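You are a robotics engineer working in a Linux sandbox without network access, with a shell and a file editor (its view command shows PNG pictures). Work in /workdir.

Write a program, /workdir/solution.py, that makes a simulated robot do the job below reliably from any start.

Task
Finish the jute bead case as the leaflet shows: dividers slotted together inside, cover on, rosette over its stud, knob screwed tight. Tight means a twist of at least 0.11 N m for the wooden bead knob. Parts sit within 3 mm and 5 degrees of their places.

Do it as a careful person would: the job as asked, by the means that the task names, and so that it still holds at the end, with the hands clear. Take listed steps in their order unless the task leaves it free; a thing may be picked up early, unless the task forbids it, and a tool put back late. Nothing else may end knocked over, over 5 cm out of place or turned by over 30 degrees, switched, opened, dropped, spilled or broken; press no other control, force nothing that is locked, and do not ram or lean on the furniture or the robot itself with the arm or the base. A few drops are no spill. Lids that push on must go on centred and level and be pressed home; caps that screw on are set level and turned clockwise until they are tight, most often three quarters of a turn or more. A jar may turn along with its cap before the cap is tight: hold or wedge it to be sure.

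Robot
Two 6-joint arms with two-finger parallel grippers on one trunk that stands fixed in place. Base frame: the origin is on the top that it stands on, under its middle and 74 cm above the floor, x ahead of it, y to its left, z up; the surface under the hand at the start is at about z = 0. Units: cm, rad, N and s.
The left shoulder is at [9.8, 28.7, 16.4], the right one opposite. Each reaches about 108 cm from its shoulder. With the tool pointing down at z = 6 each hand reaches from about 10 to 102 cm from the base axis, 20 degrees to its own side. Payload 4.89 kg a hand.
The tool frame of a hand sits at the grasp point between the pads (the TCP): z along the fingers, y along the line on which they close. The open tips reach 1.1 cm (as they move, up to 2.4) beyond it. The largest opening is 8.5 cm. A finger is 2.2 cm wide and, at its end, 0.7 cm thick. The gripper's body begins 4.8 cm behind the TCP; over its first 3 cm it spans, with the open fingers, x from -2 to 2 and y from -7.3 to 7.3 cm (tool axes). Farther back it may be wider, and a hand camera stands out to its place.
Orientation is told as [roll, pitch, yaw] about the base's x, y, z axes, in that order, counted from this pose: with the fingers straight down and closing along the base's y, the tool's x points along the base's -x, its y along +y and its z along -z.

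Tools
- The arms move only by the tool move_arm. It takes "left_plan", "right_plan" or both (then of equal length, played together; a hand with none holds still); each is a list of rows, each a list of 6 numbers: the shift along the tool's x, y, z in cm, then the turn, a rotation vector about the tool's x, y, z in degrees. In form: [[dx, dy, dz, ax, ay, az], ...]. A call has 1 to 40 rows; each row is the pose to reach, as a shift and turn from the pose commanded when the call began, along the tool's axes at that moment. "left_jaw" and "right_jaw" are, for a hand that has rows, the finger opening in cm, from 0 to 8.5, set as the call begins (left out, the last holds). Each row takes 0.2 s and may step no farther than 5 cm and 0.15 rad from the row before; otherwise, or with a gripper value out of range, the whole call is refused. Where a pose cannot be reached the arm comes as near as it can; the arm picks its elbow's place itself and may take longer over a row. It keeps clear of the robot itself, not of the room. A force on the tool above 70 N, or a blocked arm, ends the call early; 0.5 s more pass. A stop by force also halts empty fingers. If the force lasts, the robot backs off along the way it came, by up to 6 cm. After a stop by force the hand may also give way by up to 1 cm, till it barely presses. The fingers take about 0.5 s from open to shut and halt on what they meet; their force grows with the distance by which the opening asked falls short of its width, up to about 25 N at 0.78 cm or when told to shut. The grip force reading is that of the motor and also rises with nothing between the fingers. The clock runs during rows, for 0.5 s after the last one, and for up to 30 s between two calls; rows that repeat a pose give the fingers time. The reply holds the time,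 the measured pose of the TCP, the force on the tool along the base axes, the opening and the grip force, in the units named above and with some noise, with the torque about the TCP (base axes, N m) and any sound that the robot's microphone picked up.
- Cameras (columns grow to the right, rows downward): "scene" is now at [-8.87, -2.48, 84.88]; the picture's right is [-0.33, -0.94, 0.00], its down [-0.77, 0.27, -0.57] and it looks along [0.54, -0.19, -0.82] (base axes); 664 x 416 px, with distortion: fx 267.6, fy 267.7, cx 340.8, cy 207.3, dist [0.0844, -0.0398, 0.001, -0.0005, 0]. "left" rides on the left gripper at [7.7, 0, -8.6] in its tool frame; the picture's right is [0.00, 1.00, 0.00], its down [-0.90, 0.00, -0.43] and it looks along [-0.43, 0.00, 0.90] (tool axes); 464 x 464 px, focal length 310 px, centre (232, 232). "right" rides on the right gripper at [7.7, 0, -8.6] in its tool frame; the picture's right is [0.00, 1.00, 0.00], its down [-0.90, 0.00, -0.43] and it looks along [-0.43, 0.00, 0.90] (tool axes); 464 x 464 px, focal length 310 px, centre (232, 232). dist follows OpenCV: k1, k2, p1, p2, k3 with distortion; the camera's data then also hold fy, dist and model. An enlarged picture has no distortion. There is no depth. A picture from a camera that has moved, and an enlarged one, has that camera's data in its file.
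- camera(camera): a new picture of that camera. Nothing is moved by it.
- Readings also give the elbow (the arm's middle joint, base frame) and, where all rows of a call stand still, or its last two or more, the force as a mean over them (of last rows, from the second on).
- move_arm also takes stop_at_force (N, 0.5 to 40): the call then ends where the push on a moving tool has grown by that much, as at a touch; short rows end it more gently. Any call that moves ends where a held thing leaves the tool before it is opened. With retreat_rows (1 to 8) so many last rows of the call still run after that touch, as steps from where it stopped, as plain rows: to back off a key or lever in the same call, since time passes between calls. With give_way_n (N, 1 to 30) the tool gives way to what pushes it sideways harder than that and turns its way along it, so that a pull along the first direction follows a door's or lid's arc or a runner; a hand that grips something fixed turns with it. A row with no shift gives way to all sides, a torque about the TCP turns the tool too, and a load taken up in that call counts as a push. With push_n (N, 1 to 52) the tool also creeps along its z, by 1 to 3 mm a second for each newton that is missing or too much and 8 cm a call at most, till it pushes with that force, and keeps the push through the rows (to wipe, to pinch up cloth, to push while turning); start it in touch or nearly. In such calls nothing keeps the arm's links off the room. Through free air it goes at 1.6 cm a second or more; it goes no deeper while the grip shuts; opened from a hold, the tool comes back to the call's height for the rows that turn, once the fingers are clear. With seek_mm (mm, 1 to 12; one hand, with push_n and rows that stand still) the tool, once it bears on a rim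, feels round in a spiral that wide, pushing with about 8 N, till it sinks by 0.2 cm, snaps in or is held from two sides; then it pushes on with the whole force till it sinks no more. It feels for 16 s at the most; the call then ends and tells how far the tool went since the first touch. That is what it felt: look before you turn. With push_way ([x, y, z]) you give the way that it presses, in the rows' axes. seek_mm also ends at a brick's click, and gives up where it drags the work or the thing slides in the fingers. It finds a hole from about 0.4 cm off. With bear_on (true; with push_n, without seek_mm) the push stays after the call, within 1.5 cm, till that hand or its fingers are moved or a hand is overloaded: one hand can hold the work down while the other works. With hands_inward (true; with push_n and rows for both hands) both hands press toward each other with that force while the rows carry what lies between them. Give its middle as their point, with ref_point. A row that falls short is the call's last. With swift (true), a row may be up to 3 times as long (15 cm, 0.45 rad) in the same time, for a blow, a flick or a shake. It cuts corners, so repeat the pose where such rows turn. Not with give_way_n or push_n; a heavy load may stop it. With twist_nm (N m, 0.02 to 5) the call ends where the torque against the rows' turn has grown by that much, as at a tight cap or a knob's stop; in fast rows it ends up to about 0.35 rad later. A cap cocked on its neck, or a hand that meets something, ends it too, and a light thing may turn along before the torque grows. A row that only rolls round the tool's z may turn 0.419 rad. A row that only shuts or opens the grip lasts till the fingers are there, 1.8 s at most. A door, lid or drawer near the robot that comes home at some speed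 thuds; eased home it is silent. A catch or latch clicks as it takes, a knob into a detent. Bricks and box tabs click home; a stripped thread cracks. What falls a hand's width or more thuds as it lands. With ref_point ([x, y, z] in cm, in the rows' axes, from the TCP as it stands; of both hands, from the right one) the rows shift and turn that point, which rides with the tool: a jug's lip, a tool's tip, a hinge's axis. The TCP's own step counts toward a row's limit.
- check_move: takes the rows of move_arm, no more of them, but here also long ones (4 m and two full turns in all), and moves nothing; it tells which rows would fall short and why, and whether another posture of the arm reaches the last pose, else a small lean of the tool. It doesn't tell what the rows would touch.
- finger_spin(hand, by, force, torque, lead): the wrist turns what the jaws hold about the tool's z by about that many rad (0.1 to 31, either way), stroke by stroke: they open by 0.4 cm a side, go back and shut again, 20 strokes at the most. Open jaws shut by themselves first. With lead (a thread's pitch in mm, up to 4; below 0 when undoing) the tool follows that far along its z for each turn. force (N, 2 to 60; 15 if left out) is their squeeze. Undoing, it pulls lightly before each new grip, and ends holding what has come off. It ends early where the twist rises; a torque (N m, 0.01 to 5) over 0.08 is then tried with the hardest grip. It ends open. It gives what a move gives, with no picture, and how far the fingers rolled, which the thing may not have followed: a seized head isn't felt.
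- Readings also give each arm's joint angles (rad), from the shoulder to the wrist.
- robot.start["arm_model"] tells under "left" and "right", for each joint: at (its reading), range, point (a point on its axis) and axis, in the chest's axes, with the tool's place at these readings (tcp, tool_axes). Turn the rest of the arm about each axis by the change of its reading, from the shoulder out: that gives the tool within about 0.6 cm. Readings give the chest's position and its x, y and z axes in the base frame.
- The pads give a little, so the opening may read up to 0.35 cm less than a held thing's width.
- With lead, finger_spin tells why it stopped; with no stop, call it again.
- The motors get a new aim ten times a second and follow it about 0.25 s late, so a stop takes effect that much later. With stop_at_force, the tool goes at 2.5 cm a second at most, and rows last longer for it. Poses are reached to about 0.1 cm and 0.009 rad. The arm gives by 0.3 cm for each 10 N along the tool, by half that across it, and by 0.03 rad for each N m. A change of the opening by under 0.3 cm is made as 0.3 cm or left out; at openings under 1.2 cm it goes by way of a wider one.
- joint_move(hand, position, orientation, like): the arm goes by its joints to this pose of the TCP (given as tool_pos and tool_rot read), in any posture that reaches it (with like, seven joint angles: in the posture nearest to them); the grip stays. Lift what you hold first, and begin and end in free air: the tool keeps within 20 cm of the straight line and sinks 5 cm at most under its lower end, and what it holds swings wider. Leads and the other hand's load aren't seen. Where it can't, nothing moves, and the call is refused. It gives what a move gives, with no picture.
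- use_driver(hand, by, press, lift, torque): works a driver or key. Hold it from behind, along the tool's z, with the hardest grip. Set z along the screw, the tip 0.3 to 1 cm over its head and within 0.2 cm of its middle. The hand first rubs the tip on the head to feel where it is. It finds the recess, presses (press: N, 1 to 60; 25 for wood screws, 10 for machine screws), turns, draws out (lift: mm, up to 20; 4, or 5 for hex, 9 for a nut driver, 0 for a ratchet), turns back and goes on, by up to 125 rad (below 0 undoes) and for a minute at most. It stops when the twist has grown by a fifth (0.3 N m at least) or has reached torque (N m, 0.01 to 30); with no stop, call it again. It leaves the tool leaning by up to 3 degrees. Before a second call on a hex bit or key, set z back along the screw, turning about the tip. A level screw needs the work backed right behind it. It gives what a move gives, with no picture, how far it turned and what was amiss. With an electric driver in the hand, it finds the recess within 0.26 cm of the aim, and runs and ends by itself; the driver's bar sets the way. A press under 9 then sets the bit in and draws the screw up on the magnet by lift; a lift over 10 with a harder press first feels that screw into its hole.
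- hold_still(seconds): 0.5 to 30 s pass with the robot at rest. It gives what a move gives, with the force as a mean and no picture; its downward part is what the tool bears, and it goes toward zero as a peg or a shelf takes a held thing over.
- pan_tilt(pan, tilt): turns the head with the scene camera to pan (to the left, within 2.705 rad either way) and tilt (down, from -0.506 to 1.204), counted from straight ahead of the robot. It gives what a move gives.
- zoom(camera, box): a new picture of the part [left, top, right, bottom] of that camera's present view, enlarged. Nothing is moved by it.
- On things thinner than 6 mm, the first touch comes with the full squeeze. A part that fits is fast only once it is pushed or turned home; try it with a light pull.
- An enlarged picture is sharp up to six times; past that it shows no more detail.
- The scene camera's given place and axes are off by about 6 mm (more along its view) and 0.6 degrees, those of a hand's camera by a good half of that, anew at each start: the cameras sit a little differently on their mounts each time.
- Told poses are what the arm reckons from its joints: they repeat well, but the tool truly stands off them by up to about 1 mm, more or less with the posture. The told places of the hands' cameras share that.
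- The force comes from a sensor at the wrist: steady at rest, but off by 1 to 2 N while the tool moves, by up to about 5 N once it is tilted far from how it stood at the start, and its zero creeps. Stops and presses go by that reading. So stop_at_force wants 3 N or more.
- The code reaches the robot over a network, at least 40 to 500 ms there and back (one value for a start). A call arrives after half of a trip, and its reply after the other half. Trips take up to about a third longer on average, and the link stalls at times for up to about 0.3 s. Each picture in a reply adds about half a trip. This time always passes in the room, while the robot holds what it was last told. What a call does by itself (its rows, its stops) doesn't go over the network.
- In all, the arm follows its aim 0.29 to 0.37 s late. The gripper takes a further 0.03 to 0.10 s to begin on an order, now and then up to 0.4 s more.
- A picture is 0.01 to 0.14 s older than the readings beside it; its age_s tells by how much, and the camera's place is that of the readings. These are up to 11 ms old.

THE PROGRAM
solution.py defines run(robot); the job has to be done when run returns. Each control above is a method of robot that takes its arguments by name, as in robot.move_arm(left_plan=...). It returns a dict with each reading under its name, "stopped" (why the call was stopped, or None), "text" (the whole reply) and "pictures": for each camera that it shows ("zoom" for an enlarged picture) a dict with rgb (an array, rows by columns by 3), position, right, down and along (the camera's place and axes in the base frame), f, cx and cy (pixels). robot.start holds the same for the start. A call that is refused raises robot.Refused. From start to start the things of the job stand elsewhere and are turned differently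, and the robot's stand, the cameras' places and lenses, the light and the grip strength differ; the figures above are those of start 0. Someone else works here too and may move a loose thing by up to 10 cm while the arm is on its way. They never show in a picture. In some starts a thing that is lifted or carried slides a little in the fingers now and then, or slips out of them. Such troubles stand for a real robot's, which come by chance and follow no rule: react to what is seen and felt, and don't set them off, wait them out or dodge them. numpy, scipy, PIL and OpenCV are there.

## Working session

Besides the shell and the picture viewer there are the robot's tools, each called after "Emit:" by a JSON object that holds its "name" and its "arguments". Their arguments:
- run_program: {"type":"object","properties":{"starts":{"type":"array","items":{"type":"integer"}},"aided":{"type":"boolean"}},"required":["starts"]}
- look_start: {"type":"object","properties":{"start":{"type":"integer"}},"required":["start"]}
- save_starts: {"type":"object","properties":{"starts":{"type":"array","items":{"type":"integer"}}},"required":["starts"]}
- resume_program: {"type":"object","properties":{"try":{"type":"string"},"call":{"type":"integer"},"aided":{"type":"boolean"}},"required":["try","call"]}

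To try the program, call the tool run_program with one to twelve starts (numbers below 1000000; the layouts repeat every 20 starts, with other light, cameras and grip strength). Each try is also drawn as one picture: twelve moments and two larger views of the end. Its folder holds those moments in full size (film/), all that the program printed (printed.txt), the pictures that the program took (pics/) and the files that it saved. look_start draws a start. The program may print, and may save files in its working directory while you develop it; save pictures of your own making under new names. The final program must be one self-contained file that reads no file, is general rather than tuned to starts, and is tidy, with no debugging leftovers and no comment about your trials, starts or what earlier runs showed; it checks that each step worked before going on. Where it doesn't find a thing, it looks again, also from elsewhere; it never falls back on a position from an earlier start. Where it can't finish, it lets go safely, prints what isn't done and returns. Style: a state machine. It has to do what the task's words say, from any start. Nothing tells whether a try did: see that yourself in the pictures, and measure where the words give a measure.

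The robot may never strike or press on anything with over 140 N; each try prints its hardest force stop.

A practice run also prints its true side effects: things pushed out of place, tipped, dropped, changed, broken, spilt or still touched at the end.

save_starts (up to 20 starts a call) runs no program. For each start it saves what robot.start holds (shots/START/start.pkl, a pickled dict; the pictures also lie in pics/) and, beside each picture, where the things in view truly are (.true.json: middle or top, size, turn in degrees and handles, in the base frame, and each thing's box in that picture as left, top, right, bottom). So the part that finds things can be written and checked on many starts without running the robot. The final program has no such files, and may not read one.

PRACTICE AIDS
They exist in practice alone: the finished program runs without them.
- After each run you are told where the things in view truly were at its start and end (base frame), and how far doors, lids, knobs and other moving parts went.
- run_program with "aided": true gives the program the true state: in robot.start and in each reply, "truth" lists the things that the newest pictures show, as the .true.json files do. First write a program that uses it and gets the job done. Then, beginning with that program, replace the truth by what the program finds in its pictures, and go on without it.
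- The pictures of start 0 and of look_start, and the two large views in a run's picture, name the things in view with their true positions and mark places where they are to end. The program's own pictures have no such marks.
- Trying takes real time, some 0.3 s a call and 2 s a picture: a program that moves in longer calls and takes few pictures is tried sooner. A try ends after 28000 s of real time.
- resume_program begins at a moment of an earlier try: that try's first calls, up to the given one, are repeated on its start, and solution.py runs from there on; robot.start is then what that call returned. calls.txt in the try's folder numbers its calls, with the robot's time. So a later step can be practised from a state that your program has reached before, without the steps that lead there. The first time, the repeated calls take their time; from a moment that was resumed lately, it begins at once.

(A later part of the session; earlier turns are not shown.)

```bash
cd /workdir && cat dev/src/30_parts.py dev/src/40_arm.py
```

```text
# ------------------------------------------------------------------- the kit and its board
# The board's frame lies on the table under the middle of the case, with x toward the racks.

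BOARD_TOP, FLOOR, RIM = 0.9, 1.4, 6.1
BOSS_TOP, STUD_TOP = 1.8, 3.9  # over the plane in which the cover rests on the rim
RACKS = (13.5, 19.0, 24.5, 30.0, 35.5)
NO_BOXES = np.zeros((0, 4, 4))


def fingertip(opening):
    """How far the fingertips reach beyond the TCP at this opening."""
    return 1.1 + 0.95 * (np.sqrt(5.715 ** 2 - (np.asarray(opening) / 2 - 0.5) ** 2) - 4.31)


def gripper_boxes(opening):
    """The hand in its tool frame. The last box is the camera."""
    half, tip = opening / 2, fingertip(opening)
    finger = [box((-1.1, 1.1), (half, half + 0.75), (tip - 3.8, tip)),
              box((-0.8, 0.8), (half + 0.75, half + 1.4), (tip - 3.8, tip - 0.6)),
              box((-1.5, 1.5), (half, half + 1.9), (tip - 4.4, tip - 3.7)),
              box((-1.9, 1.9), (half, half + 3.2), (tip - 6.0, tip - 4.3))]
    upper, lower = min(half + 4.4, 7.4), 6.2 + 0.28 * half
    return np.concatenate([finger, turn(Z, 180) @ finger, [
        box((-2, 2), (-upper, upper), (tip - 7.5, tip - 6.0)),
        box((-2, 2), (-lower, lower), (-10.6, tip - 7.5)),
        box((-4, 4), (-4, 4), (-29, -10.6)),
        box((-5.4, -2), (-2, 2), (-12.5, -8.8)),
        box((4, 9.5), (-1.6, 1.6), (-12.5, -8.1))]])


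def board_boxes():
    """The board with its racks, peg and jig, and the case with its guides."""
    low, high = BOARD_TOP, 2.7
    boxes = [box((-39, 39), (-11, 11), (0, low)), box((-34.8, -34.2), (3.7, 4.3), (low, high)),
             box((-8.2, 8.2), (-5.7, 5.7), (low, FLOOR))]
    for s in (1, -1):
        boxes += [box((7.5 * s, 8.2 * s), (-5.7, 5.7), (low, RIM)),
                  box((-8.2, 8.2), (5 * s, 5.7 * s), (low, RIM)),
                  box((8.3 * s, 9.3 * s), (-6.8, 6.8), (low, high)),
                  box((-9.3, 9.3), (5.8 * s, 6.8 * s), (low, high))]
        boxes += [box((7 * s, 7.5 * s), (y - 0.2, y + 0.2), (FLOOR, 5))
                  for y in (-2.1, -1.3, 1.3, 2.1)]
        boxes += [box((x + 0.18 * s, x + 0.88 * s), (-half, half), (low, 1.9))
                  for x, half in zip(RACKS, (5, 5, 3.5, 3.5, 3.5))]
    return np.array(boxes)


def divider_shape(length, slots, slotted_side, colour):
    """A divider along x with z up. slotted_side is 1 for slots from above, -1 from below."""
    half, edge = length / 2, 1.9 * slotted_side
    stops = [-half + 0.3, *(x + d for x in slots for d in (-0.45, 0.45)), half - 0.3]
    rows, skin = [], []
    for face in (Y, -Y):
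        for z in (-0.3, 1.2):
            ends = (np.array([x, 0, z]) + 0.15 * face for x in (0.4 - half, half - 0.4))
            skin.append(line(*ends, face, face, 1.0))

        def add(a, b, side, spacing=0.6):
            ends = (np.array([x, 0, z]) + 0.15 * face for x, z in (a, b))
            rows.append(line(*ends, face, side, spacing))

        add((-half + 0.2, -edge), (half - 0.2, -edge), -slotted_side * Z)
        for a, b in zip(stops[::2], stops[1::2]):
            add((a, edge), (b, edge), slotted_side * Z)
        for end in (1, -1):
            add((end * half, -1.7), (end * half, 1.7), end * X, 0.4)
        for x, d in itertools.product(slots, (-0.16, 0.16)):
            add((x + d, 0.05 * edge), (x + d, 0.8 * edge), face, 0.4)
    skin = np.vstack(skin)
    return Shape(np.vstack(rows), box((-half, half), (-0.15, 0.15), (-1.9, 1.9))[None],
                 clarity=0.7, sides=((shift(z=1.9), length), (shift(z=-1.9), length)),
                 colour=colour, skin=skin[np.abs(skin[:, :1] - slots).min(1) > 0.35])


def stud_edges(length, spacing):
    profile = [(0.3, STUD_TOP - length), (0.3, STUD_TOP - 0.15), (0.2, STUD_TOP), (0, STUD_TOP)]
    return np.vstack([lathe(profile, spacing, 20), ring(0.2, STUD_TOP, count=20)])


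TAN, PURPLE, PINK, RUST = (28, 85, 0.06), (-55, 22, 0.15), (-5, 19, 0.35), (14, 33, 0.33)
DOWN = (0, -1)
CASE = Shape(np.vstack([tinted(rectangle(16.4, 11.4, RIM, 0.7), bright=1),
                        tinted(rectangle(15, 10, RIM, 0.3), bright=-1)]), NO_BOXES, clarity=0.7)
STUD = Shape(stud_edges(1.1, 0.1), NO_BOXES, shading=0.5)
COVER = Shape(
    np.vstack([tinted(piping(16.12, 11.12, 0.52, 0.18), bright=1, red=-0.5, yellow=-0.7),
               rectangle(16.34, 11.34, 0.07, 0.7, DOWN, (0.8, 0.6), True),
               ring(1.97, BOSS_TOP, count=24), stud_edges(2.0, 0.3)[::2]]),
    np.array([box((-8.2, 8.2), (-5.7, 5.7), (0, 0.65)), box((-7.4, 7.4), (-4.9, 4.9), (-0.7, 0)),
              box((-2, 2), (-2, 2), (0.65, BOSS_TOP)),
              box((-0.3, 0.3), (-0.3, 0.3), (BOSS_TOP, STUD_TOP))]),
    shading=0.7, roughness=0.07, clarity=0.54,
    sides=((shift(0, 5.6, 0.5), 16.4), (shift(8.1, 0, 0.5) @ turn(Z, 90), 11.4)))
ROSETTE = Shape(
    np.vstack([tinted(lathe([(0, -0.45), (2.3, -0.45), (2.39, -0.33), (2.39, 0), (2.28, 0.13),
                             (0, 0.13)], 0.2, 48), red=1),
               tinted(ring(0.82, 0.28), red=-1, yellow=1),
               tinted(ring(0.39, 0.36, count=20), red=0.3, yellow=-1),
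               ring(0.35, -0.45, DOWN, DOWN, count=20)]),
    turn(Z, [0, 45, 90, 135]) @ box((-2.4, 2.4), (-1, 1), (-0.45, 0.45)),
    shading=0.25, roughness=0.05, clarity=0.52, colour=PINK,
    skin=np.vstack([ring(1.3, 0.3, count=8), ring(1.95, 0.2, count=12),
                    ring(0.62, -0.45, DOWN, count=12), ring(1.9, -0.45, DOWN, count=12)]))
KNOB = Shape(
    np.vstack([lathe([(0, -1), (0.86, -1), (1.19, -0.56), (1.19, 0.56), (0.86, 1), (0, 1)], 0.15),
               ring(0.33, 1, count=24), ring(0.33, -1, DOWN, DOWN, count=24)]),
    box((-1.2, 1.2), (-1.2, 1.2), (-1, 1))[None], shading=0.5, clarity=0.68, colour=RUST,
    skin=np.vstack([ring(0.65, 1, count=10), ring(0.65, -1, DOWN, count=10),
                    ring(1.19, 0.3, (1, 0), count=14), ring(1.19, -0.3, (1, 0), count=14)]))
# The leaflet stands on the origin and leans back along x.
LEAN = turn(Y, 27)
SHEET = carry(LEAN, np.array([(0, 21, 29.7), (0, 21, 0), (0, -21, 0), (0, -21, 29.7)]))
LEAFLET = Shape(np.vstack([line(a, b, -X, -X, 1.5) for a, b in zip(SHEET, SHEET[1:])]),
                np.array([LEAN @ box((-0.3, 8), (-21.5, 21.5), (0, 30)),
                          box((6, 20), (-21.5, 21.5), (0, 10))]))


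@dataclass
class Grasp:
    tool: np.ndarray  # in the part's frame
    width: float
    opening: float
    closed: float  # the opening asked for to hold the part
    cost: float
    feel: float  # how much deeper the fingers go, unless they touch something


def pinch(point, approach, closing, width, depth, cost, aside=0.0, room=1.5, feel=0.0):
    """The grasp that has this point on the pads: depth from their ends, aside from their middle."""
    across = np.cross(closing, approach)
    position = np.asarray(point, float) + approach * (depth - fingertip(width)) + across * aside
    return Grasp(frame(position, np.stack([across, closing, approach], 1)), width, width + room,
                 max(width - 1, 0), cost, feel)


def divider_grasps(length):
    """By the faces from any edge, or across the width where it lies flat."""
    half, grasps = length / 2, []
    for closing, side in itertools.product((1, -1), (1, -1)):
        stations = sorted({0, 1.9, 3.4, half - 1.4})
        for x, way, lean in itertools.product(stations, (1, -1), (0, 12, -12, 25, -25, 45, -45)):
            if x or way > 0:
                approach = turn(Y, lean)[:3, 2] * -side
                grasps.append(pinch((x * way, 0, 1.9 * side), approach, Y * closing, 0.3,
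                                    1.6 - abs(lean) / 100, x + abs(lean) / 8))
        for lean, z in ((0, 0), (30, 0.8), (-30, -0.8), (55, 1.4), (-55, -1.4)):
            approach = turn(Y, -lean * side)[:3, 0] * -side
            grasps.append(pinch((half * side, 0, z), approach, Y * closing, 0.3, 1.8, 6))
        stations = (half - 0.7, half - 1.4, half - 2.4, 2.0, 0.0)
        for x, way, lean, depth in itertools.product(stations, (1, -1), (0, 20, -20), (0.08, 0.7)):
            if x or way > 0:
                approach = turn(Z, lean)[:3, 1] * side
                low = 1.1 * np.sin(np.radians(abs(lean)))
                grasps.append(pinch((x * way, 0, 0), approach, Z * closing, 3.8, depth - low / 3,
                                    8 - 3 * depth + abs(lean) / 4, 0.7 * np.sign(lean) * closing,
                                    room=1.0, feel=0.35))
    return grasps


def round_grasps(width, height, holds, upturned=False):
    """Across a round body at this height; holds lists (lean, depth, aside, cost)."""
    grasps = []
    for yaw, (lean, depth, aside, cost) in itertools.product(range(0, 360, 15), holds):
        for way in (1, -1) if lean else (1,):
            for over in (0, 180) if upturned else (0,):
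                axes = (turn(Z, yaw) @ turn(Y, way * lean + over))[:3, :3]
                grasps.append(pinch(Z * height, -axes[:, 2], axes[:, 1], width, depth, cost,
                                    way * aside, room=1.7))
    return grasps


@dataclass(eq=False)
class Kind:
    name: str
    shape: Shape
    grasps: list
    symmetries: np.ndarray
    hover: float  # how high over its seat it is measured in the hand
    entry: float  # how high over its seat it starts to engage
    caught: float  # how high over its seat it may be let go
    push: float  # N
    thread: float = 0.0  # how far it is screwed down from its seat to its place

    def face(self, pose):
        """The normal of the part's broad side, which a camera should not see edge-on."""
        return None if self is BEAD else pose[:3, 1 if self in DIVIDERS else 2]

    def tilt(self, poses):
        """How many degrees the part is from lying the right way up."""
        upward = poses[..., 2, 1 if self in DIVIDERS else 2]
        return np.degrees(np.arccos(np.clip(upward if self in (LID, FLOWER) else abs(upward), -1, 1)))


HALF_TURN, ANY_TURN = turn(Z, [0, 180]), turn(Z, np.arange(0, 360, 15))
LONG = Kind("long divider", divider_shape(14.8, (-3.8, 0, 3.8), 1, TAN), divider_grasps(14.8),
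            HALF_TURN, hover=5.5, entry=3.6, caught=2.6, push=5)
SHORT = Kind("short divider", divider_shape(9.8, (-1.7, 1.7), -1, PURPLE), divider_grasps(9.8),
             HALF_TURN, hover=5.5, entry=3.8, caught=1.6, push=5)
LID = Kind("cover", COVER,
           round_grasps(4.0, 1.2, [(0, 0.35, 0, 0), (15, 0.25, 0.5, 3), (28, 0.15, 0.7, 6)]),
           HALF_TURN, hover=2.2, entry=0.9, caught=0.55, push=8)
FLOWER = Kind("rosette", ROSETTE,
              round_grasps(4.7, 0, [(0, 0.33, 0, 0), (12, 0.24, 0.5, 3), (24, 0.2, 0.65, 5),
                                    (36, 0.15, 0.7, 8), (50, 0.2, 0.8, 11), (62, 0.25, 0.82, 14)],
                           True),
              ANY_TURN, hover=3.4, entry=2.1, caught=1.0, push=4)
BEAD = Kind("knob", KNOB,
            round_grasps(2.4, 0, [(0, 0.65, 0, 0), (15, 0.6, 0, 2), (30, 0.55, 0.2, 3),
                                  (45, 0.5, 0.3, 4), (45, 0.5, -0.3, 4), (60, 0.5, -0.3, 6),
                                  (85, 0.6, 0, 9)], True),
            np.concatenate([ANY_TURN, turn(X, 180) @ ANY_TURN]),
            hover=1.9, entry=0.6, caught=0.3, push=4, thread=0.6)
DIVIDERS = (LONG, SHORT)
FROM_ABOVE = pinch((0, 0, 0), -Z, Y, 2.4, 0.6, 0)  # the grasp for turning the knob
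PITCH = 1.0  # mm
TWIST = 0.16  # N m, with a margin over the 0.11 that counts as tight


@dataclass(eq=False)
class Part:
    kind: Kind
    place: np.ndarray  # in the frame of the board, or of the part that it goes on
    on: "Part" = None
    pose: np.ndarray = None  # None while it is held or lost
    near: np.ndarray = None  # where it was last known to be
    done: bool = False


def nearest_place(part, pose, place):
    """The place, turned as far toward the pose as the part's symmetry allows."""
    places = place @ part.kind.symmetries
    place = places[norm(difference(pose, places)[:, 3:], axis=1).argmin()]
    if part.on:
        return frame(place[:3, 3], rotation(swing(pose[:3, 2], place[:3, 2])) @ pose[:3, :3])
    return place


def kit():
    """The parts in the leaflet's order."""
    middle = FLOOR + 1.9
    parts = [Part(LONG, shift(0, y, middle)) for y in (-1.7, 1.7)]
    parts += [Part(SHORT, shift(x, 0, middle) @ turn(Z, 90)) for x in (-3.8, 0, 3.8)]
    cover = Part(LID, shift(z=RIM))
    return parts + [cover, Part(FLOWER, shift(z=BOSS_TOP + 0.45), cover),
                    Part(BEAD, shift(z=BOSS_TOP + 1.92), cover)]


# ------------------------------------------------------------------------------- one arm

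class Setback(Exception):
    """A step has not worked."""


class Dropped(Setback):
    """The hand no longer holds its part."""


TOOL_DOWN = np.diag([-1.0, 1.0, -1.0, 1.0])


def tool_pose(position, yaw=0.0, pitch=0.0):
    """With a positive pitch the fingers lean toward the hand's camera."""
    return frame(position) @ turn(Z, yaw) @ turn(Y, pitch) @ TOOL_DOWN


def lean_of(tools):
    return degrees_between(tools[..., :3, 2], -Z)


def straight(start, goal, stride=4.0):
    """Poses along the straight line, in steps that the arm accepts."""
    step = difference(start, goal)
    count = int(max(norm(step[:3]) / stride, norm(step[3:]) / 0.13)) + 1
    return nudged(start, np.outer(np.arange(1, count + 1) / count, step))


class Arm:
    def __init__(self, robot, side):
        self.robot, self.side, start = robot, side, robot.start
        self.read(start)
        self.aim, self.jaw = self.tool, self.width
        self.part = self.grip = None  # what it holds, and that part's pose in the tool frame
        self.grasp, self.least_width = None, 0.0
        picture = Shot(start["pictures"][side])
        self.lens = inv(self.tool) @ picture.told
        self.mount, self.cast = np.eye(4), 0.0  # how the camera's place and colours are off
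        self.f, self.centre, self.size = picture.f, picture.centre + 0.5, picture.size

        model = start["arm_model"][side]
        chest = frame(start["chest position"], np.transpose(start["chest axes"]))
        self.base, shoulder, _, elbow, bend, swivel, flange, tcp = carry(
            chest, np.array(model["point"] + [model["tcp"]]))
        axes = np.array(model["axis"]) @ chest[:3, :3].T
        wrist = swivel + axes[5] * ((flange - swivel) @ axes[5])
        self.offsets = (np.array([shoulder, elbow, wrist]) - self.base) @ axes[1]
        self.upper, self.fore = (norm(np.cross(v, axes[1])) for v in (elbow - shoulder, bend - elbow))
        self.neck, self.hand = norm(wrist - swivel), norm(tcp - wrist)
        self.roll_limit = model["range"][6][1] - 0.12

    def read(self, reply):
        side = self.side
        axes = Rotation.from_euler("xyz", reply[side + "_tool_rot"]).as_matrix()
        self.tool = frame(reply[side + "_tool_pos"], axes) @ TOOL_DOWN
        self.width = float(np.clip(reply[side + "_gripper_width"], 0, 8.5))
        self.torque = np.array(reply[side + "_torque"])

    def posture(self, tools):
        """For each tool pose: the links' boxes, the last joint's angle, and if it is in reach."""
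        forward = tools[:, :3, 2]
        wrist = tools[:, :3, 3] - self.hand * forward
        x, y, _ = (wrist - self.base).T
        radius = np.hypot(x, y)
        heading = np.arctan2(y, x) - np.arcsin(np.clip(self.offsets[2] / radius, -1, 1))
        ahead, aside, _ = rotation(np.outer(heading, Z)).transpose(2, 0, 1)
        neck = np.cross(forward, aside)
        swivel = wrist - self.neck * unit(neck)
        out, up = np.sum((swivel - self.base) * ahead, 1), swivel[:, 2] - self.base[2]
        span = np.hypot(out, up)
        rise = np.arctan2(up, out) + np.arccos(np.clip(
            (span ** 2 + self.upper ** 2 - self.fore ** 2) / (2 * span * self.upper), -1, 1))
        elbow = self.base + self.upper * (ahead * np.cos(rise)[:, None] + np.outer(np.sin(rise), Z))
        upper, fore = self.offsets[0] * aside, self.offsets[1] * aside
        bend = swivel - self.offsets[2] * aside + fore
        links = np.stack([beam(self.base + upper, elbow + upper, 6), beam(elbow + fore, bend, 4.6),
                          beam(bend, swivel, 4), beam(swivel, wrist, 4)], 1)
        roll = np.arctan2(np.sum(tools[:, :3, 1] * neck, 1), -np.sum(tools[:, :3, 0] * neck, 1))
        able = ((radius > abs(self.offsets[2]) + 3) & (norm(neck, axis=1) > 0.3) & (span > 14)
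                & (span < self.upper + self.fore - 2) & (np.abs(roll) < self.roll_limit))
        return links, roll, able

    def strain(self, tools):
        """A cost for poses that turn the wrist far, or the camera away from the robot."""
        return np.abs(self.posture(tools)[1]) + degrees_between(tools[:, :3, 0], -X) / 200

    def hand_boxes(self, opening=None, loaded=True):
        boxes = gripper_boxes(self.width if opening is None else opening)
        if loaded and self.part:
            return np.concatenate([self.grip @ self.part.kind.shape.boxes, boxes])
        return boxes

    def body(self, loaded=True):
        """The boxes of the arm as it stands; the camera comes last."""
        return np.concatenate([self.posture(self.tool[None])[0][0],
                               self.tool @ self.hand_boxes(loaded=loaded)])

    def arc(self, start, goal, long_way=False):
        """Poses that swing round the arm's base, three to each step that the arm accepts."""
        ends = np.array([start, goal])
        leans = swing(-Z, ends[:, :3, 2])
        level = rotation(-leans) @ ends[:, :3, :3]
        yaws = np.unwrap(np.arctan2(-level[:, 1, 0], -level[:, 0, 0]))
        if long_way:
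            yaws[1] -= np.copysign(2 * np.pi, yaws[1] - yaws[0])
        x, y, _ = (ends[:, :3, 3] - self.base).T
        values = np.column_stack([np.hypot(x, y), np.unwrap(np.arctan2(y, x)), ends[:, 2, 3], yaws,
                                  leans])
        change = values[1] - values[0]
        length = norm([change[0], change[1] * values[:, 0].max(), change[2]])
        count = 3 * (int(max(length / 4, (abs(change[3]) + norm(change[4:])) / 0.135)) + 1)
        values = values[0] + np.outer(np.arange(1, count + 1) / count, change)
        radius, heading, height, yaw = values[:, :4].T
        return (shift(self.base[0] + radius * np.cos(heading),
                      self.base[1] + radius * np.sin(heading), height)
                @ frame(axes=rotation(values[:, 4:])) @ turn(Z, np.degrees(yaw)) @ TOOL_DOWN)

    def plan(self, poses):
        rows = to_step(inv(self.aim) @ poses)
        return {self.side + "_plan": np.hstack([rows[:, :3], np.degrees(rows[:, 3:])]).tolist()}

    def reaches(self, poses, onward=0.0):
        """Ask the robot if it can follow these poses, and then go onward along its fingers."""
        picked = poses[::-1][::max(2, len(poses) // 30 + 1)][::-1]
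        picked = np.concatenate([picked, poses[-1] @ shift(z=np.arange(onward, 0, -0.7)[::-1])])
        try:
            return "every row is in reach" in self.robot.check_move(**self.plan(picked))["text"]
        except self.robot.Refused:
            return False

    def took(self, reply, goal=None):
        """Note a reply, and tell if the tool got to the goal.

        Rows count from the commanded pose, which is not told. It is the goal where the tool
        got there, and about the measured pose where it did not.
        """
        self.read(reply)
        miss = np.full(6, np.inf) if goal is None else difference(goal, self.tool)
        arrived = norm(miss[:3]) < 0.4 and norm(miss[3:]) < 0.04 and not reply["stopped"]
        on_course = arrived and "commanded pose" not in reply["text"]
        self.aim = nudged(goal, miss / 2) if on_course else self.tool
        if self.part and (self.width < self.least_width or "left the tool" in reply["text"]):
            raise Dropped(f"the {self.part.kind.name} slipped out of the {self.side} hand")
        return arrived

    def follow(self, poses, jaw=None, **options):
        """Go through the poses and come to rest; tell if the tool got to the last one."""
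        if jaw is not None:
            self.jaw = options[self.side + "_jaw"] = float(jaw)
        poses = np.concatenate([poses, poses[-1:]])
        turned = norm(difference(self.aim, poses)[:, 3:], axis=1).max()
        for part in np.array_split(poses, (len(poses) - 1) // (40 if turned < 2.8 else 21) + 1):
            reply = self.robot.move_arm(**self.plan(part), **options)
            if not self.took(reply, part[-1]) or "commanded pose" in reply["text"]:
                return norm(self.tool[:3, 3] - poses[-1, :3, 3]) < 0.15
        return True

    def slide(self, goal, stride=4.0, **options):
        return self.follow(straight(self.aim, goal, stride), **options)

    def set_jaw(self, opening):
        self.follow(np.array([self.aim] * 3), opening)

    @property
    def load(self):
        """The pose of the part in the hand."""
        return self.tool @ self.grip

    def squeeze(self):
        """How the fingers press the part narrower, where it is one that gives."""
        soft = self.part.kind in (LID, FLOWER)
        scale = np.diag([1, self.width / self.grasp.width if soft else 1, 1, 1])
        return self.tool @ scale @ inv(self.tool)

    def take_up(self, part, pose, grasp):
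        self.part, self.grip, self.grasp = part, inv(self.tool) @ pose, grasp
        self.least_width = (self.width + grasp.closed) / 2 - 0.05
        part.pose, part.done = None, False

    def let_go(self):
        """Open the hand just enough, and tell where its part was."""
        pose, self.part = self.load, None
        self.set_jaw(self.grasp.opening)
        return pose

    def picture(self, point=None, radius=0.0):
        """The whole view, or an enlarged one of the sphere round the point."""
        if point is not None:
            local = carry(inv(self.tool @ self.lens @ self.mount), np.array([point]))[0]
            half = max(radius * self.f * norm(local) / max(local[2], 1) ** 2, self.size[0] / 11)
            if half < 0.45 * self.size[0]:
                middle = np.clip(self.centre + self.f * local[:2] / max(local[2], 1), half,
                                 self.size - half)
                corners = np.concatenate([middle - half, middle + half]).astype(int).tolist()
                return self.robot.zoom(camera=self.side, box=corners)["pictures"]["zoom"]
        return self.robot.camera(camera=self.side)["pictures"][self.side]
```

```bash
cd /workdir && cat dev/src/50_cell.py dev/src/60_search.py
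```

```text
# --------------------------------------------------------- both arms among the known things

BOARD = board_boxes()
TABLE = box((-20, 70), (-85, 85), (-6, 0))
WALL = box((70, 90), (-100, 100), (-6, 100))
MAST = box((-12, 7), (-7, 7), (0, 100))
UNSEEN_BOARD = box((10, 70), (-85, 85), (0, 8))
UNSEEN_LEAFLET = np.array([box((42, 70), (-45, 45), (0, 14)), box((48, 70), (-45, 45), (0, 27))])
LOW_THINGS = 6.8  # nothing on the board is higher, until the cover is on
MARGIN = 0.5


def lowest(boxes):
    return (boxes[..., 2, 3] - np.abs(boxes[..., 2, :3]).sum(-1)).min(-1)


class Cell:
    def __init__(self, robot):
        self.arms = [Arm(robot, "left"), Arm(robot, "right")]
        self.stands = np.array([shift(*arm.base[:2]) @ box((-7, 7), (-7, 7), (0, 23))
                                for arm in self.arms])
        self.board = self.leaflet = None
        self.parts = kit()
        self.cover = next(part for part in self.parts if part.kind is LID)

    def other(self, arm):
        return self.arms[arm is self.arms[0]]

    def nearest_first(self, point):
        return sorted(self.arms, key=lambda arm: norm(arm.base[:2] - point[:2]))

    def place_of(self, part):
        return (part.on.pose if part.on else self.board) @ part.place

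    def things(self, without=(), leaflet=True):
        """The boxes of all that is known to lie or stand on the table."""
        boxes = [TABLE[None]]
        if self.board is not None:
            boxes.append(self.board @ BOARD)
        if leaflet and self.leaflet is not None:
            boxes.append(self.leaflet @ LEAFLET.boxes)
        return np.concatenate(boxes + [part.pose @ part.kind.shape.boxes for part in self.parts
                                       if part.pose is not None and part not in without])

    def may_rest(self, part, poses, slack):
        """At which poses the part lies on something, in nothing, and not where another one is."""
        boxes = part.kind.shape.boxes
        others = [other for other in self.parts if other is not part and other.pose is not None]
        solid = self.things([each for each in self.parts if each.kind is not LID or not each.done])
        solid = solid[norm(solid[:, :3, :3], axis=1)[:, :2].max(1) > 0.31]  # but for stud and peg
        cores = poses[:, None] @ boxes @ np.diag([0.7, 0.7, 0.7, 1])
        good = clearance(cores, solid, 0) > -slack
        lowered = (shift(z=-0.3 - slack) @ poses[good])[:, None] @ boxes
        good[good] = clearance(lowered, self.things([part], leaflet=False), 0.1) < 0
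        for other in others:
            if other.kind in DIVIDERS:
                local = inv(other.pose) @ poses
                within = np.abs(local[:, :3, 3]) < np.diag(other.kind.shape.boxes[0])[:3] + 0.5
                good &= ~(within.all(1) & (np.abs(local[:, 1, 1]) > 0.9))
        return good

    def open_spots(self, near):
        """Places on the table or the board to put a part; the most open and nearest come first."""
        x, y = combos(range(16, 48, 4), range(-40, 41, 4))
        on_board = carry(inv(self.board), np.stack([x, y, 0 * x], 1))
        off_edge = (np.abs(on_board) - np.diag(BOARD[0])[:3])[:, :2].max(1)
        spots = shift(x, y, BOARD_TOP * (off_edge < 0))
        around = np.concatenate([self.things()[2:], self.stands, [MAST]])
        room = clearance(spots[:, None] @ box((-1, 1), (-1, 1), (0, 2)), around, 9)
        merit = np.minimum(room, np.abs(off_edge) + 3) - norm(spots[:, :3, 3] - near, axis=1) / 15
        return spots[np.argsort(-merit)]

    def gaps(self, arm, tools, hand=None, without=(), alone=False):
        """How much room the arm has at each tool pose; -inf where the pose is out of reach."""
        links, _, able = arm.posture(tools)
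        gaps = np.full(len(tools), -np.inf)
        if not able.any():
            return gaps
        links, hand = links[able], tools[able, None] @ (arm.hand_boxes() if hand is None else hand)
        room = [self.things(without), [WALL, MAST]]
        room += [[UNSEEN_BOARD]] if self.board is None else []
        room += [UNSEEN_LEAFLET] if self.leaflet is None else []
        found = [clearance(hand, np.concatenate(room + [self.stands])),
                 clearance(links[:, 1:], np.concatenate(room)), clearance(hand, links[:, :1]) + 0.5]
        if not alone:
            both = np.concatenate([links, hand], 1)
            found.append(clearance(both, self.other(arm).body(), 4) - 1)
        gaps[able] = np.min(found, 0)
        return gaps

    def route(self, arm, start, goal, hand):
        """A clear way to the goal: up as far as needed, across and down. None if there is none.

        Near its ends the way may be as tight as they are, except against the other arm.
        """
        ends = np.array([start, goal])
        near = norm(goal[:2, 3] - start[:2, 3]) < 4
        leaving = min(self.gaps(arm, ends[:1], hand)[0] - 0.1, MARGIN)
        arriving = min(self.gaps(arm, ends[1:], hand, alone=True)[0] - 0.1, MARGIN)
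        bottoms = lowest(ends[:, None] @ hand)
        heights = np.maximum(bottoms.min(), [0] * int(near) + [LOW_THINGS, 11.5, 17, 24, 31])
        for height, long_way in itertools.product(np.unique(heights), (False, True)):
            up, over = shift(z=np.maximum(height - bottoms, 0)) @ ends
            rise, across, fall = straight(start, up), arm.arc(up, over, long_way), straight(over, goal)
            if np.abs(np.diff(arm.posture(np.concatenate([rise, across, fall]))[1])).max() > 1:
                continue
            legs = ((fall, arriving), (rise, leaving),
                    (across, min(leaving, arriving) if near else MARGIN))
            if all(self.gaps(arm, poses, hand).min() > least for poses, least in legs):
                return np.concatenate([rise, rise[-1:], across[2::3], [over], fall])
        return None

    def travel(self, arm, goals, opening=None, onward=0.0):
        """Go to the first of the goals to which there is a way, and tell which one that was.

        From there the hand has to be able to go onward by so much along its fingers.
        """
        hand = arm.hand_boxes() if opening is None else np.concatenate(
            [arm.hand_boxes(opening), arm.hand_boxes()])
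        other = self.other(arm)
        for first_park in (None, arm) if other.part else (None, other, arm):
            if first_park and not self.park(first_park):
                continue
            for index, goal in enumerate(goals):
                poses = self.route(arm, arm.aim, goal, hand)
                if poses is not None and arm.reaches(poses, onward):
                    if not arm.follow(poses, opening):
                        raise Setback(f"the {arm.side} arm was stopped on its way")
                    return index
        return None

    def park(self, arm):
        """Draw the arm back to its own side, if need be sideways first; tell if it has moved."""
        home, hand = tool_pose((36, 0.85 * arm.base[1], 33)), arm.hand_boxes()
        if norm(difference(arm.tool, home)) < 1:
            return False
        tight = min(self.gaps(arm, arm.aim[None])[0] - 0.1, MARGIN)
        ways = [0 * Y, np.sign(arm.base[1]) * Y, -arm.aim[:3, 2], -X, X]
        for distance, way in itertools.product((8, 16), ways):
            escape = straight(arm.aim, frame(distance * way) @ arm.aim, 2)
            if self.gaps(arm, escape).min() > tight:
                onward = self.route(arm, escape[-1], home, hand)
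                if onward is not None and arm.reaches(np.concatenate([escape, onward])):
                    return arm.follow(np.concatenate([escape, onward]))
        return False

    def shoot(self, arm, point=None, radius=0.0, without=()):
        screens = np.concatenate([arm.body(False)[:-1], self.other(arm).body(False)])
        shot = Shot(arm.picture(point, radius), arm.mount, arm.cast, screens)
        return shot.expect(self.things(without))

    def viewpoints(self, arm, point, distance):
        """Tool poses that have the point in view; the present one is the first if it does."""
        yaw, pitch, u, v = combos(range(-165, 181, 15), range(-45, 46, 15), (-0.3, 0, 0.3),
                                  (-0.35, -0.1))
        tools = tool_pose((0, 0, 0), yaw, pitch)
        cameras = tools @ arm.lens
        rays = unit(np.einsum("nij,nj->ni", cameras[:, :3, :3], np.stack([u, v, u * 0 + 1], 1)))
        tools[:, :3, 3] = point - distance * rays - cameras[:, :3, 3]
        x, y, z = carry(inv(arm.aim @ arm.lens), np.array([point]))[0]
        if 0.8 < z / distance < 1.2 and abs(x) < 0.4 * z and -0.45 * z < y < 0.03 * z:
            tools = np.concatenate([[arm.aim], tools])
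        return tools

    def look(self, arm, points, radius, distance, unlike=(), apart=30, without=(), face=None):
        """Take a picture of the points along a clear line of sight that differs from those of
        the other eyes. None if the arm finds no such place."""
        middle = np.mean(points, 0)
        tools = self.viewpoints(arm, middle, distance)
        eyes = (tools @ arm.lens)[:, :3, 3]
        rays = unit(middle - eyes)
        step = difference(arm.aim, tools)
        costs = norm(step[:, :3], axis=1) / 12 + norm(step[:, 3:], axis=1) + lean_of(tools) / 50
        costs += np.maximum(degrees_between(rays, -Z) - 55, 0) / 2
        if face is not None:
            costs += 20 * np.maximum(0.5 - np.abs(rays @ face), 0)
        for eye in unlike:
            costs += np.maximum(apart - degrees_between(rays, middle - eye), 0) / 2
        hidden = np.zeros((len(eyes), len(points)), bool)
        for solid in np.concatenate([self.things(without), self.other(arm).body(False)]):
            hidden |= ray_depth(eyes[:, None], points - eyes[:, None], solid) < 0.97
        order = np.argsort(costs + 12 * hidden.mean(1))
        other = self.other(arm)
        leeway_of_other = np.concatenate(shift(z=[-6, 3] if other.part else [0])[:, None] @ other.body())
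        for batch in np.array_split(order, 8):
            goals = tools[batch[self.gaps(arm, tools[batch]) > 1.5]]
            goals = goals[clearance(goals[:, None] @ arm.hand_boxes(), leeway_of_other, 4) > 3]
            if not len(goals):
                continue
            if np.allclose(goals[0], arm.aim) or self.travel(arm, goals[:24:4]) is not None:
                return self.shoot(arm, middle, radius, without)
        return None


# --------------------------------------------------------------------- looking for things

def level_poses(xs, ys, z, yaws):
    x, y, yaw = combos(xs, ys, yaws)
    return shift(x, y, z) @ turn(Z, yaw)


def varied(poses, radius, grain):
    """The indices of the poses that differ from all earlier ones by about the grain."""
    keys = np.hstack([poses[:, :3, 3], radius / 2 * poses[:, :3, 2]]) / grain
    return np.sort(np.unique(np.rint(keys), axis=0, return_index=True)[1])


def most_likely(shape, shots, seeds, blur, count=400):
    """The seeds that a quick look with a few of the shape's edges favours."""
    return seeds[np.argsort(-scores(shape.thinned(50), shots, seeds, blur))[:count]]


def variants(shape, poses):
    """Poses that are easily mistaken for these: close by, turned over, or slid along."""
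    flipped = np.concatenate([poses, poses @ turn(X, 180)])
    found = [scatter(poses, leeway(0.2, 5), 100), flipped]
    if shape.sides:
        found.append((flipped[:, None] @ shift(np.arange(-7, 7, 0.25))).reshape(-1, 4, 4))
    return np.concatenate(found)


def resting_fits(cell, part, shots, seeds):
    """The distinct fits of a part that lies among the known things; the best comes first."""
    shape = part.kind.shape
    seeds = most_likely(shape, shots, seeds[cell.may_rest(part, seeds, 0.5)], 0.25, 3000)
    seeds = seeds[varied(seeds, shape.radius, 0.4)[:600]]
    fits = best_fits(shape, shots, seeds, leeway(0.6, 15), 0.25, 60)
    for polish in (True, False):
        poses = np.reshape([fit.pose for fit in fits], (-1, 4, 4))
        possible = cell.may_rest(part, poses, 0.3)
        fits, poses = list(itertools.compress(fits, possible)), poses[possible]
        fits = [fits[index] for index in varied(poses, shape.radius, 1.5)[:6]]
        if polish:
            for fit in list(fits):
                fits += best_fits(shape, shots, variants(shape, fit.pose[None]), leeway(0.4, 10),
                                  0.1, 8)
            fits.sort(key=lambda fit: -fit.score)
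    return fits


def register(shot, shape, pose):
    """Correct the camera's pose by a thing whose pose is known; tell if that thing is seen."""
    fit = fit_near(shape, [shot], pose, leeway(0.15, 0.1), 200)
    if fit.seen and fit.expected[0] > 20:
        shot.camera = pose @ inv(fit.pose) @ shot.camera
    return fit.seen


def best_level(shape, shots, seeds, blur):
    """The best fits of a thing that stands level, from a grid of seeds."""
    play = leeway((2 * blur, 2 * blur, 0.05), (0.1, 0.1, 4))
    return best_fits(shape, shots, most_likely(shape, shots, seeds, blur), play, blur)


def mounted(shots, mount):
    for shot in shots:
        shot.camera = shot.told @ mount
    return shots


def reconcile(views, board):
    """The camera's mount and the board's pose that agree best with these views of the case."""
    guess = frame((*board[:2, 3], 0), board[:3, :3])
    spread = np.array([0.5] * 3 + [0.008] * 3 + [2, 2, 0.03, 0.001, 0.001, 0.1])

    def poses(x):
        return from_step(x[:6]), nudged(guess, x[6:])

    def misfit(x):
        mount, board = poses(x)
        return np.concatenate([root @ difference(told @ mount @ seen, board)
                               for told, seen, root in views] + [x / spread])

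    return poses(least_squares(misfit, np.zeros(12)).x)


def calibrate(shots, board):
    """The camera's true place on its mount, and the board's pose, from views of the case.

    The rim's edges are easily mistaken for each other, so at first any view may be left out.
    """
    mount = np.eye(4)
    for play, tries, count in ((leeway(0.8, (1, 1, 2)), 2000, 3), (leeway(0.1, 0.3), 600, 4)):
        fits = [(shot, fit_near(CASE, [shot], board, play, tries)) for shot in mounted(shots, mount)]
        views = [(shot.told, inv(shot.camera) @ fit.pose, np.linalg.cholesky(fit.information).T)
                 for shot, fit in fits if fit.support > 0.75 and fit.expected[0] > 50]
        if len(views) < 3:
            raise Setback("the case was not seen well enough to calibrate a camera")
        choices = itertools.combinations(views, min(count, len(views)))
        mount, board = max((reconcile(some, board) for some in choices),
                           key=lambda it: scores(CASE, mounted(shots, it[0]), it[1][None], 0.07))
    return mount, board


def colour_cast(shots, board):
    """How far a camera's colours are off, going by the grey board beside the case."""
    points = carry(board, rectangle(26, 18, BOARD_TOP, 0)[:, :3])
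    pixels = [(shot, shot.project(points[shot.sees(points)])[0].astype(int)) for shot in shots]
    greys = np.vstack([shot.colours[at[:, 1], at[:, 0]] for shot, at in pixels])
    return np.median(greys, 0) * (0, 1, 1)


def red_spots(shot, shape, count=4):
    """Where lines of sight to things of this size and reddish colour meet the surface behind."""
    height, width = shot.depth.shape
    radius = shape.boxes[0, 0, 0]
    redness = cv2.GaussianBlur(shot.colours[..., 1] - 0.3 * shot.unlike(shape.colour), (0, 0), 2)
    u, v = 2 * np.float32(np.meshgrid(np.arange(width), np.arange(height)))
    size = np.float32(radius * shot.f / shot.depth)

    def around(scale):
        return np.sort([cv2.remap(redness, u + size * float(scale * np.cos(a)),
                                  v + size * float(scale * np.sin(a)), cv2.INTER_LINEAR,
                                  borderMode=cv2.BORDER_REPLICATE)
                        for a in np.arange(10) * np.pi / 5], 0)

    contrast = cv2.GaussianBlur(around(0.6)[2:].mean(0) - around(1.6)[-3], (0, 0), 1.5)
    points = shot.eye + shot.rays(np.dstack([u, v])) * shot.depth[..., None]
    contrast[(points[..., 2] > 11) | (shot.depth > 100)] = 0
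    spots = []
    for _ in range(count):
        at = np.unravel_index(contrast.argmax(), contrast.shape)
        if contrast[at] > 0.06:
            spots.append(points[at])
        contrast[np.hypot(u - u[at], v - v[at]) < 2 * size[at]] = 0
    return spots


def round_poses(shape, shots):
    """Poses of a red round part at the spots in the shots, with its axis any way."""
    rng, seeds, radius = np.random.default_rng(0), [NO_BOXES], shape.boxes[0, 0, 0]
    for shot in shots:
        for point in red_spots(shot, shape):
            back = unit(shot.eye - point)
            centres = (point + np.outer(rng.uniform(0.2, 2.0, 900) / max(back[2], 0.5), back)
                       + rng.normal(size=(900, 3)) * 0.12 * radius)
            axes = unit(rng.normal(size=(900, 3)) * (1, 1, radius ** 2 / 1.4))
            seeds.append(frame(centres, rotation(swing(Z, axes))))
    return np.concatenate(seeds)


def straight_edges(shots, shading):
    """The ends of straight edges in space, from the segments that pairs of shots share."""
    runs = [(shot.eye, shot.rays(shot.edge_map(shading).segments())) for shot in shots]
    found = [np.zeros((0, 2, 3))]
    for (eye, rays), (other_eye, other_rays) in itertools.combinations(runs, 2):
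        i, j = np.indices((len(rays), len(other_rays))).reshape(2, -1)
        eyes, pairs = np.array([eye, other_eye]), np.stack([rays[i], other_rays[j]], 1)
        planes = unit(np.cross(pairs[:, ::-1, 0], pairs[:, ::-1, 1]))
        slant = np.einsum("nsek,nsk->nse", pairs, planes)
        depth = np.sum((eyes[::-1] - eyes) * planes, -1)[..., None] / (slant + 1e-12)
        ends = (eyes[:, None] + depth[..., None] * pairs).reshape(-1, 4, 3)
        along = np.cross(planes[:, 0], planes[:, 1])
        reach = np.einsum("nek,nk->ne", ends, unit(along))
        spans = np.sort(reach.reshape(-1, 2, 2))
        shared = spans[..., 1].min(1) - spans[..., 0].max(1)
        good = ((norm(along, axis=1) > 0.15) & (shared > 2) & (shared > 0.3 * np.ptp(reach, axis=1))
                & (depth > 5).all((1, 2)) & (np.abs(ends[..., 2] - 6) < 6.6).all(1))
        outer = np.stack([reach.argmin(1), reach.argmax(1)], 1)
        found.append(np.take_along_axis(ends, outer[..., None], 1)[good])
    return np.concatenate(found)


def flat_poses(shape, shots, count=250):
    """Poses that lay a side of the shape along one of the straight edges that the shots show."""
    ends = straight_edges(shots, shape.shading)
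    if not len(ends):
        return NO_BOXES
    lengths = norm(ends[:, 1] - ends[:, 0], axis=1)
    lines = frame(ends.mean(1), rotation(swing(X, unit(ends[:, 1] - ends[:, 0]))))
    rod = Shape(line(-1.5 * X, 1.5 * X, Z, -Z, 0.3), NO_BOXES, shape.shading)
    merit = scores(rod, shots, lines, 0.1) * lengths ** 0.3 * (lengths < 2.2 * shape.radius)
    best = np.argsort(-merit)[:count]
    seeds = []
    for (side, length), end in itertools.product(shape.sides, (-0.5, 0, 0.5)):
        placed = lines[best] @ shift(end * (length - lengths[best]))
        seeds.append(placed[:, None] @ turn(X, np.arange(0, 360, 9)) @ inv(side))
    return np.reshape(seeds, (-1, 4, 4))
```

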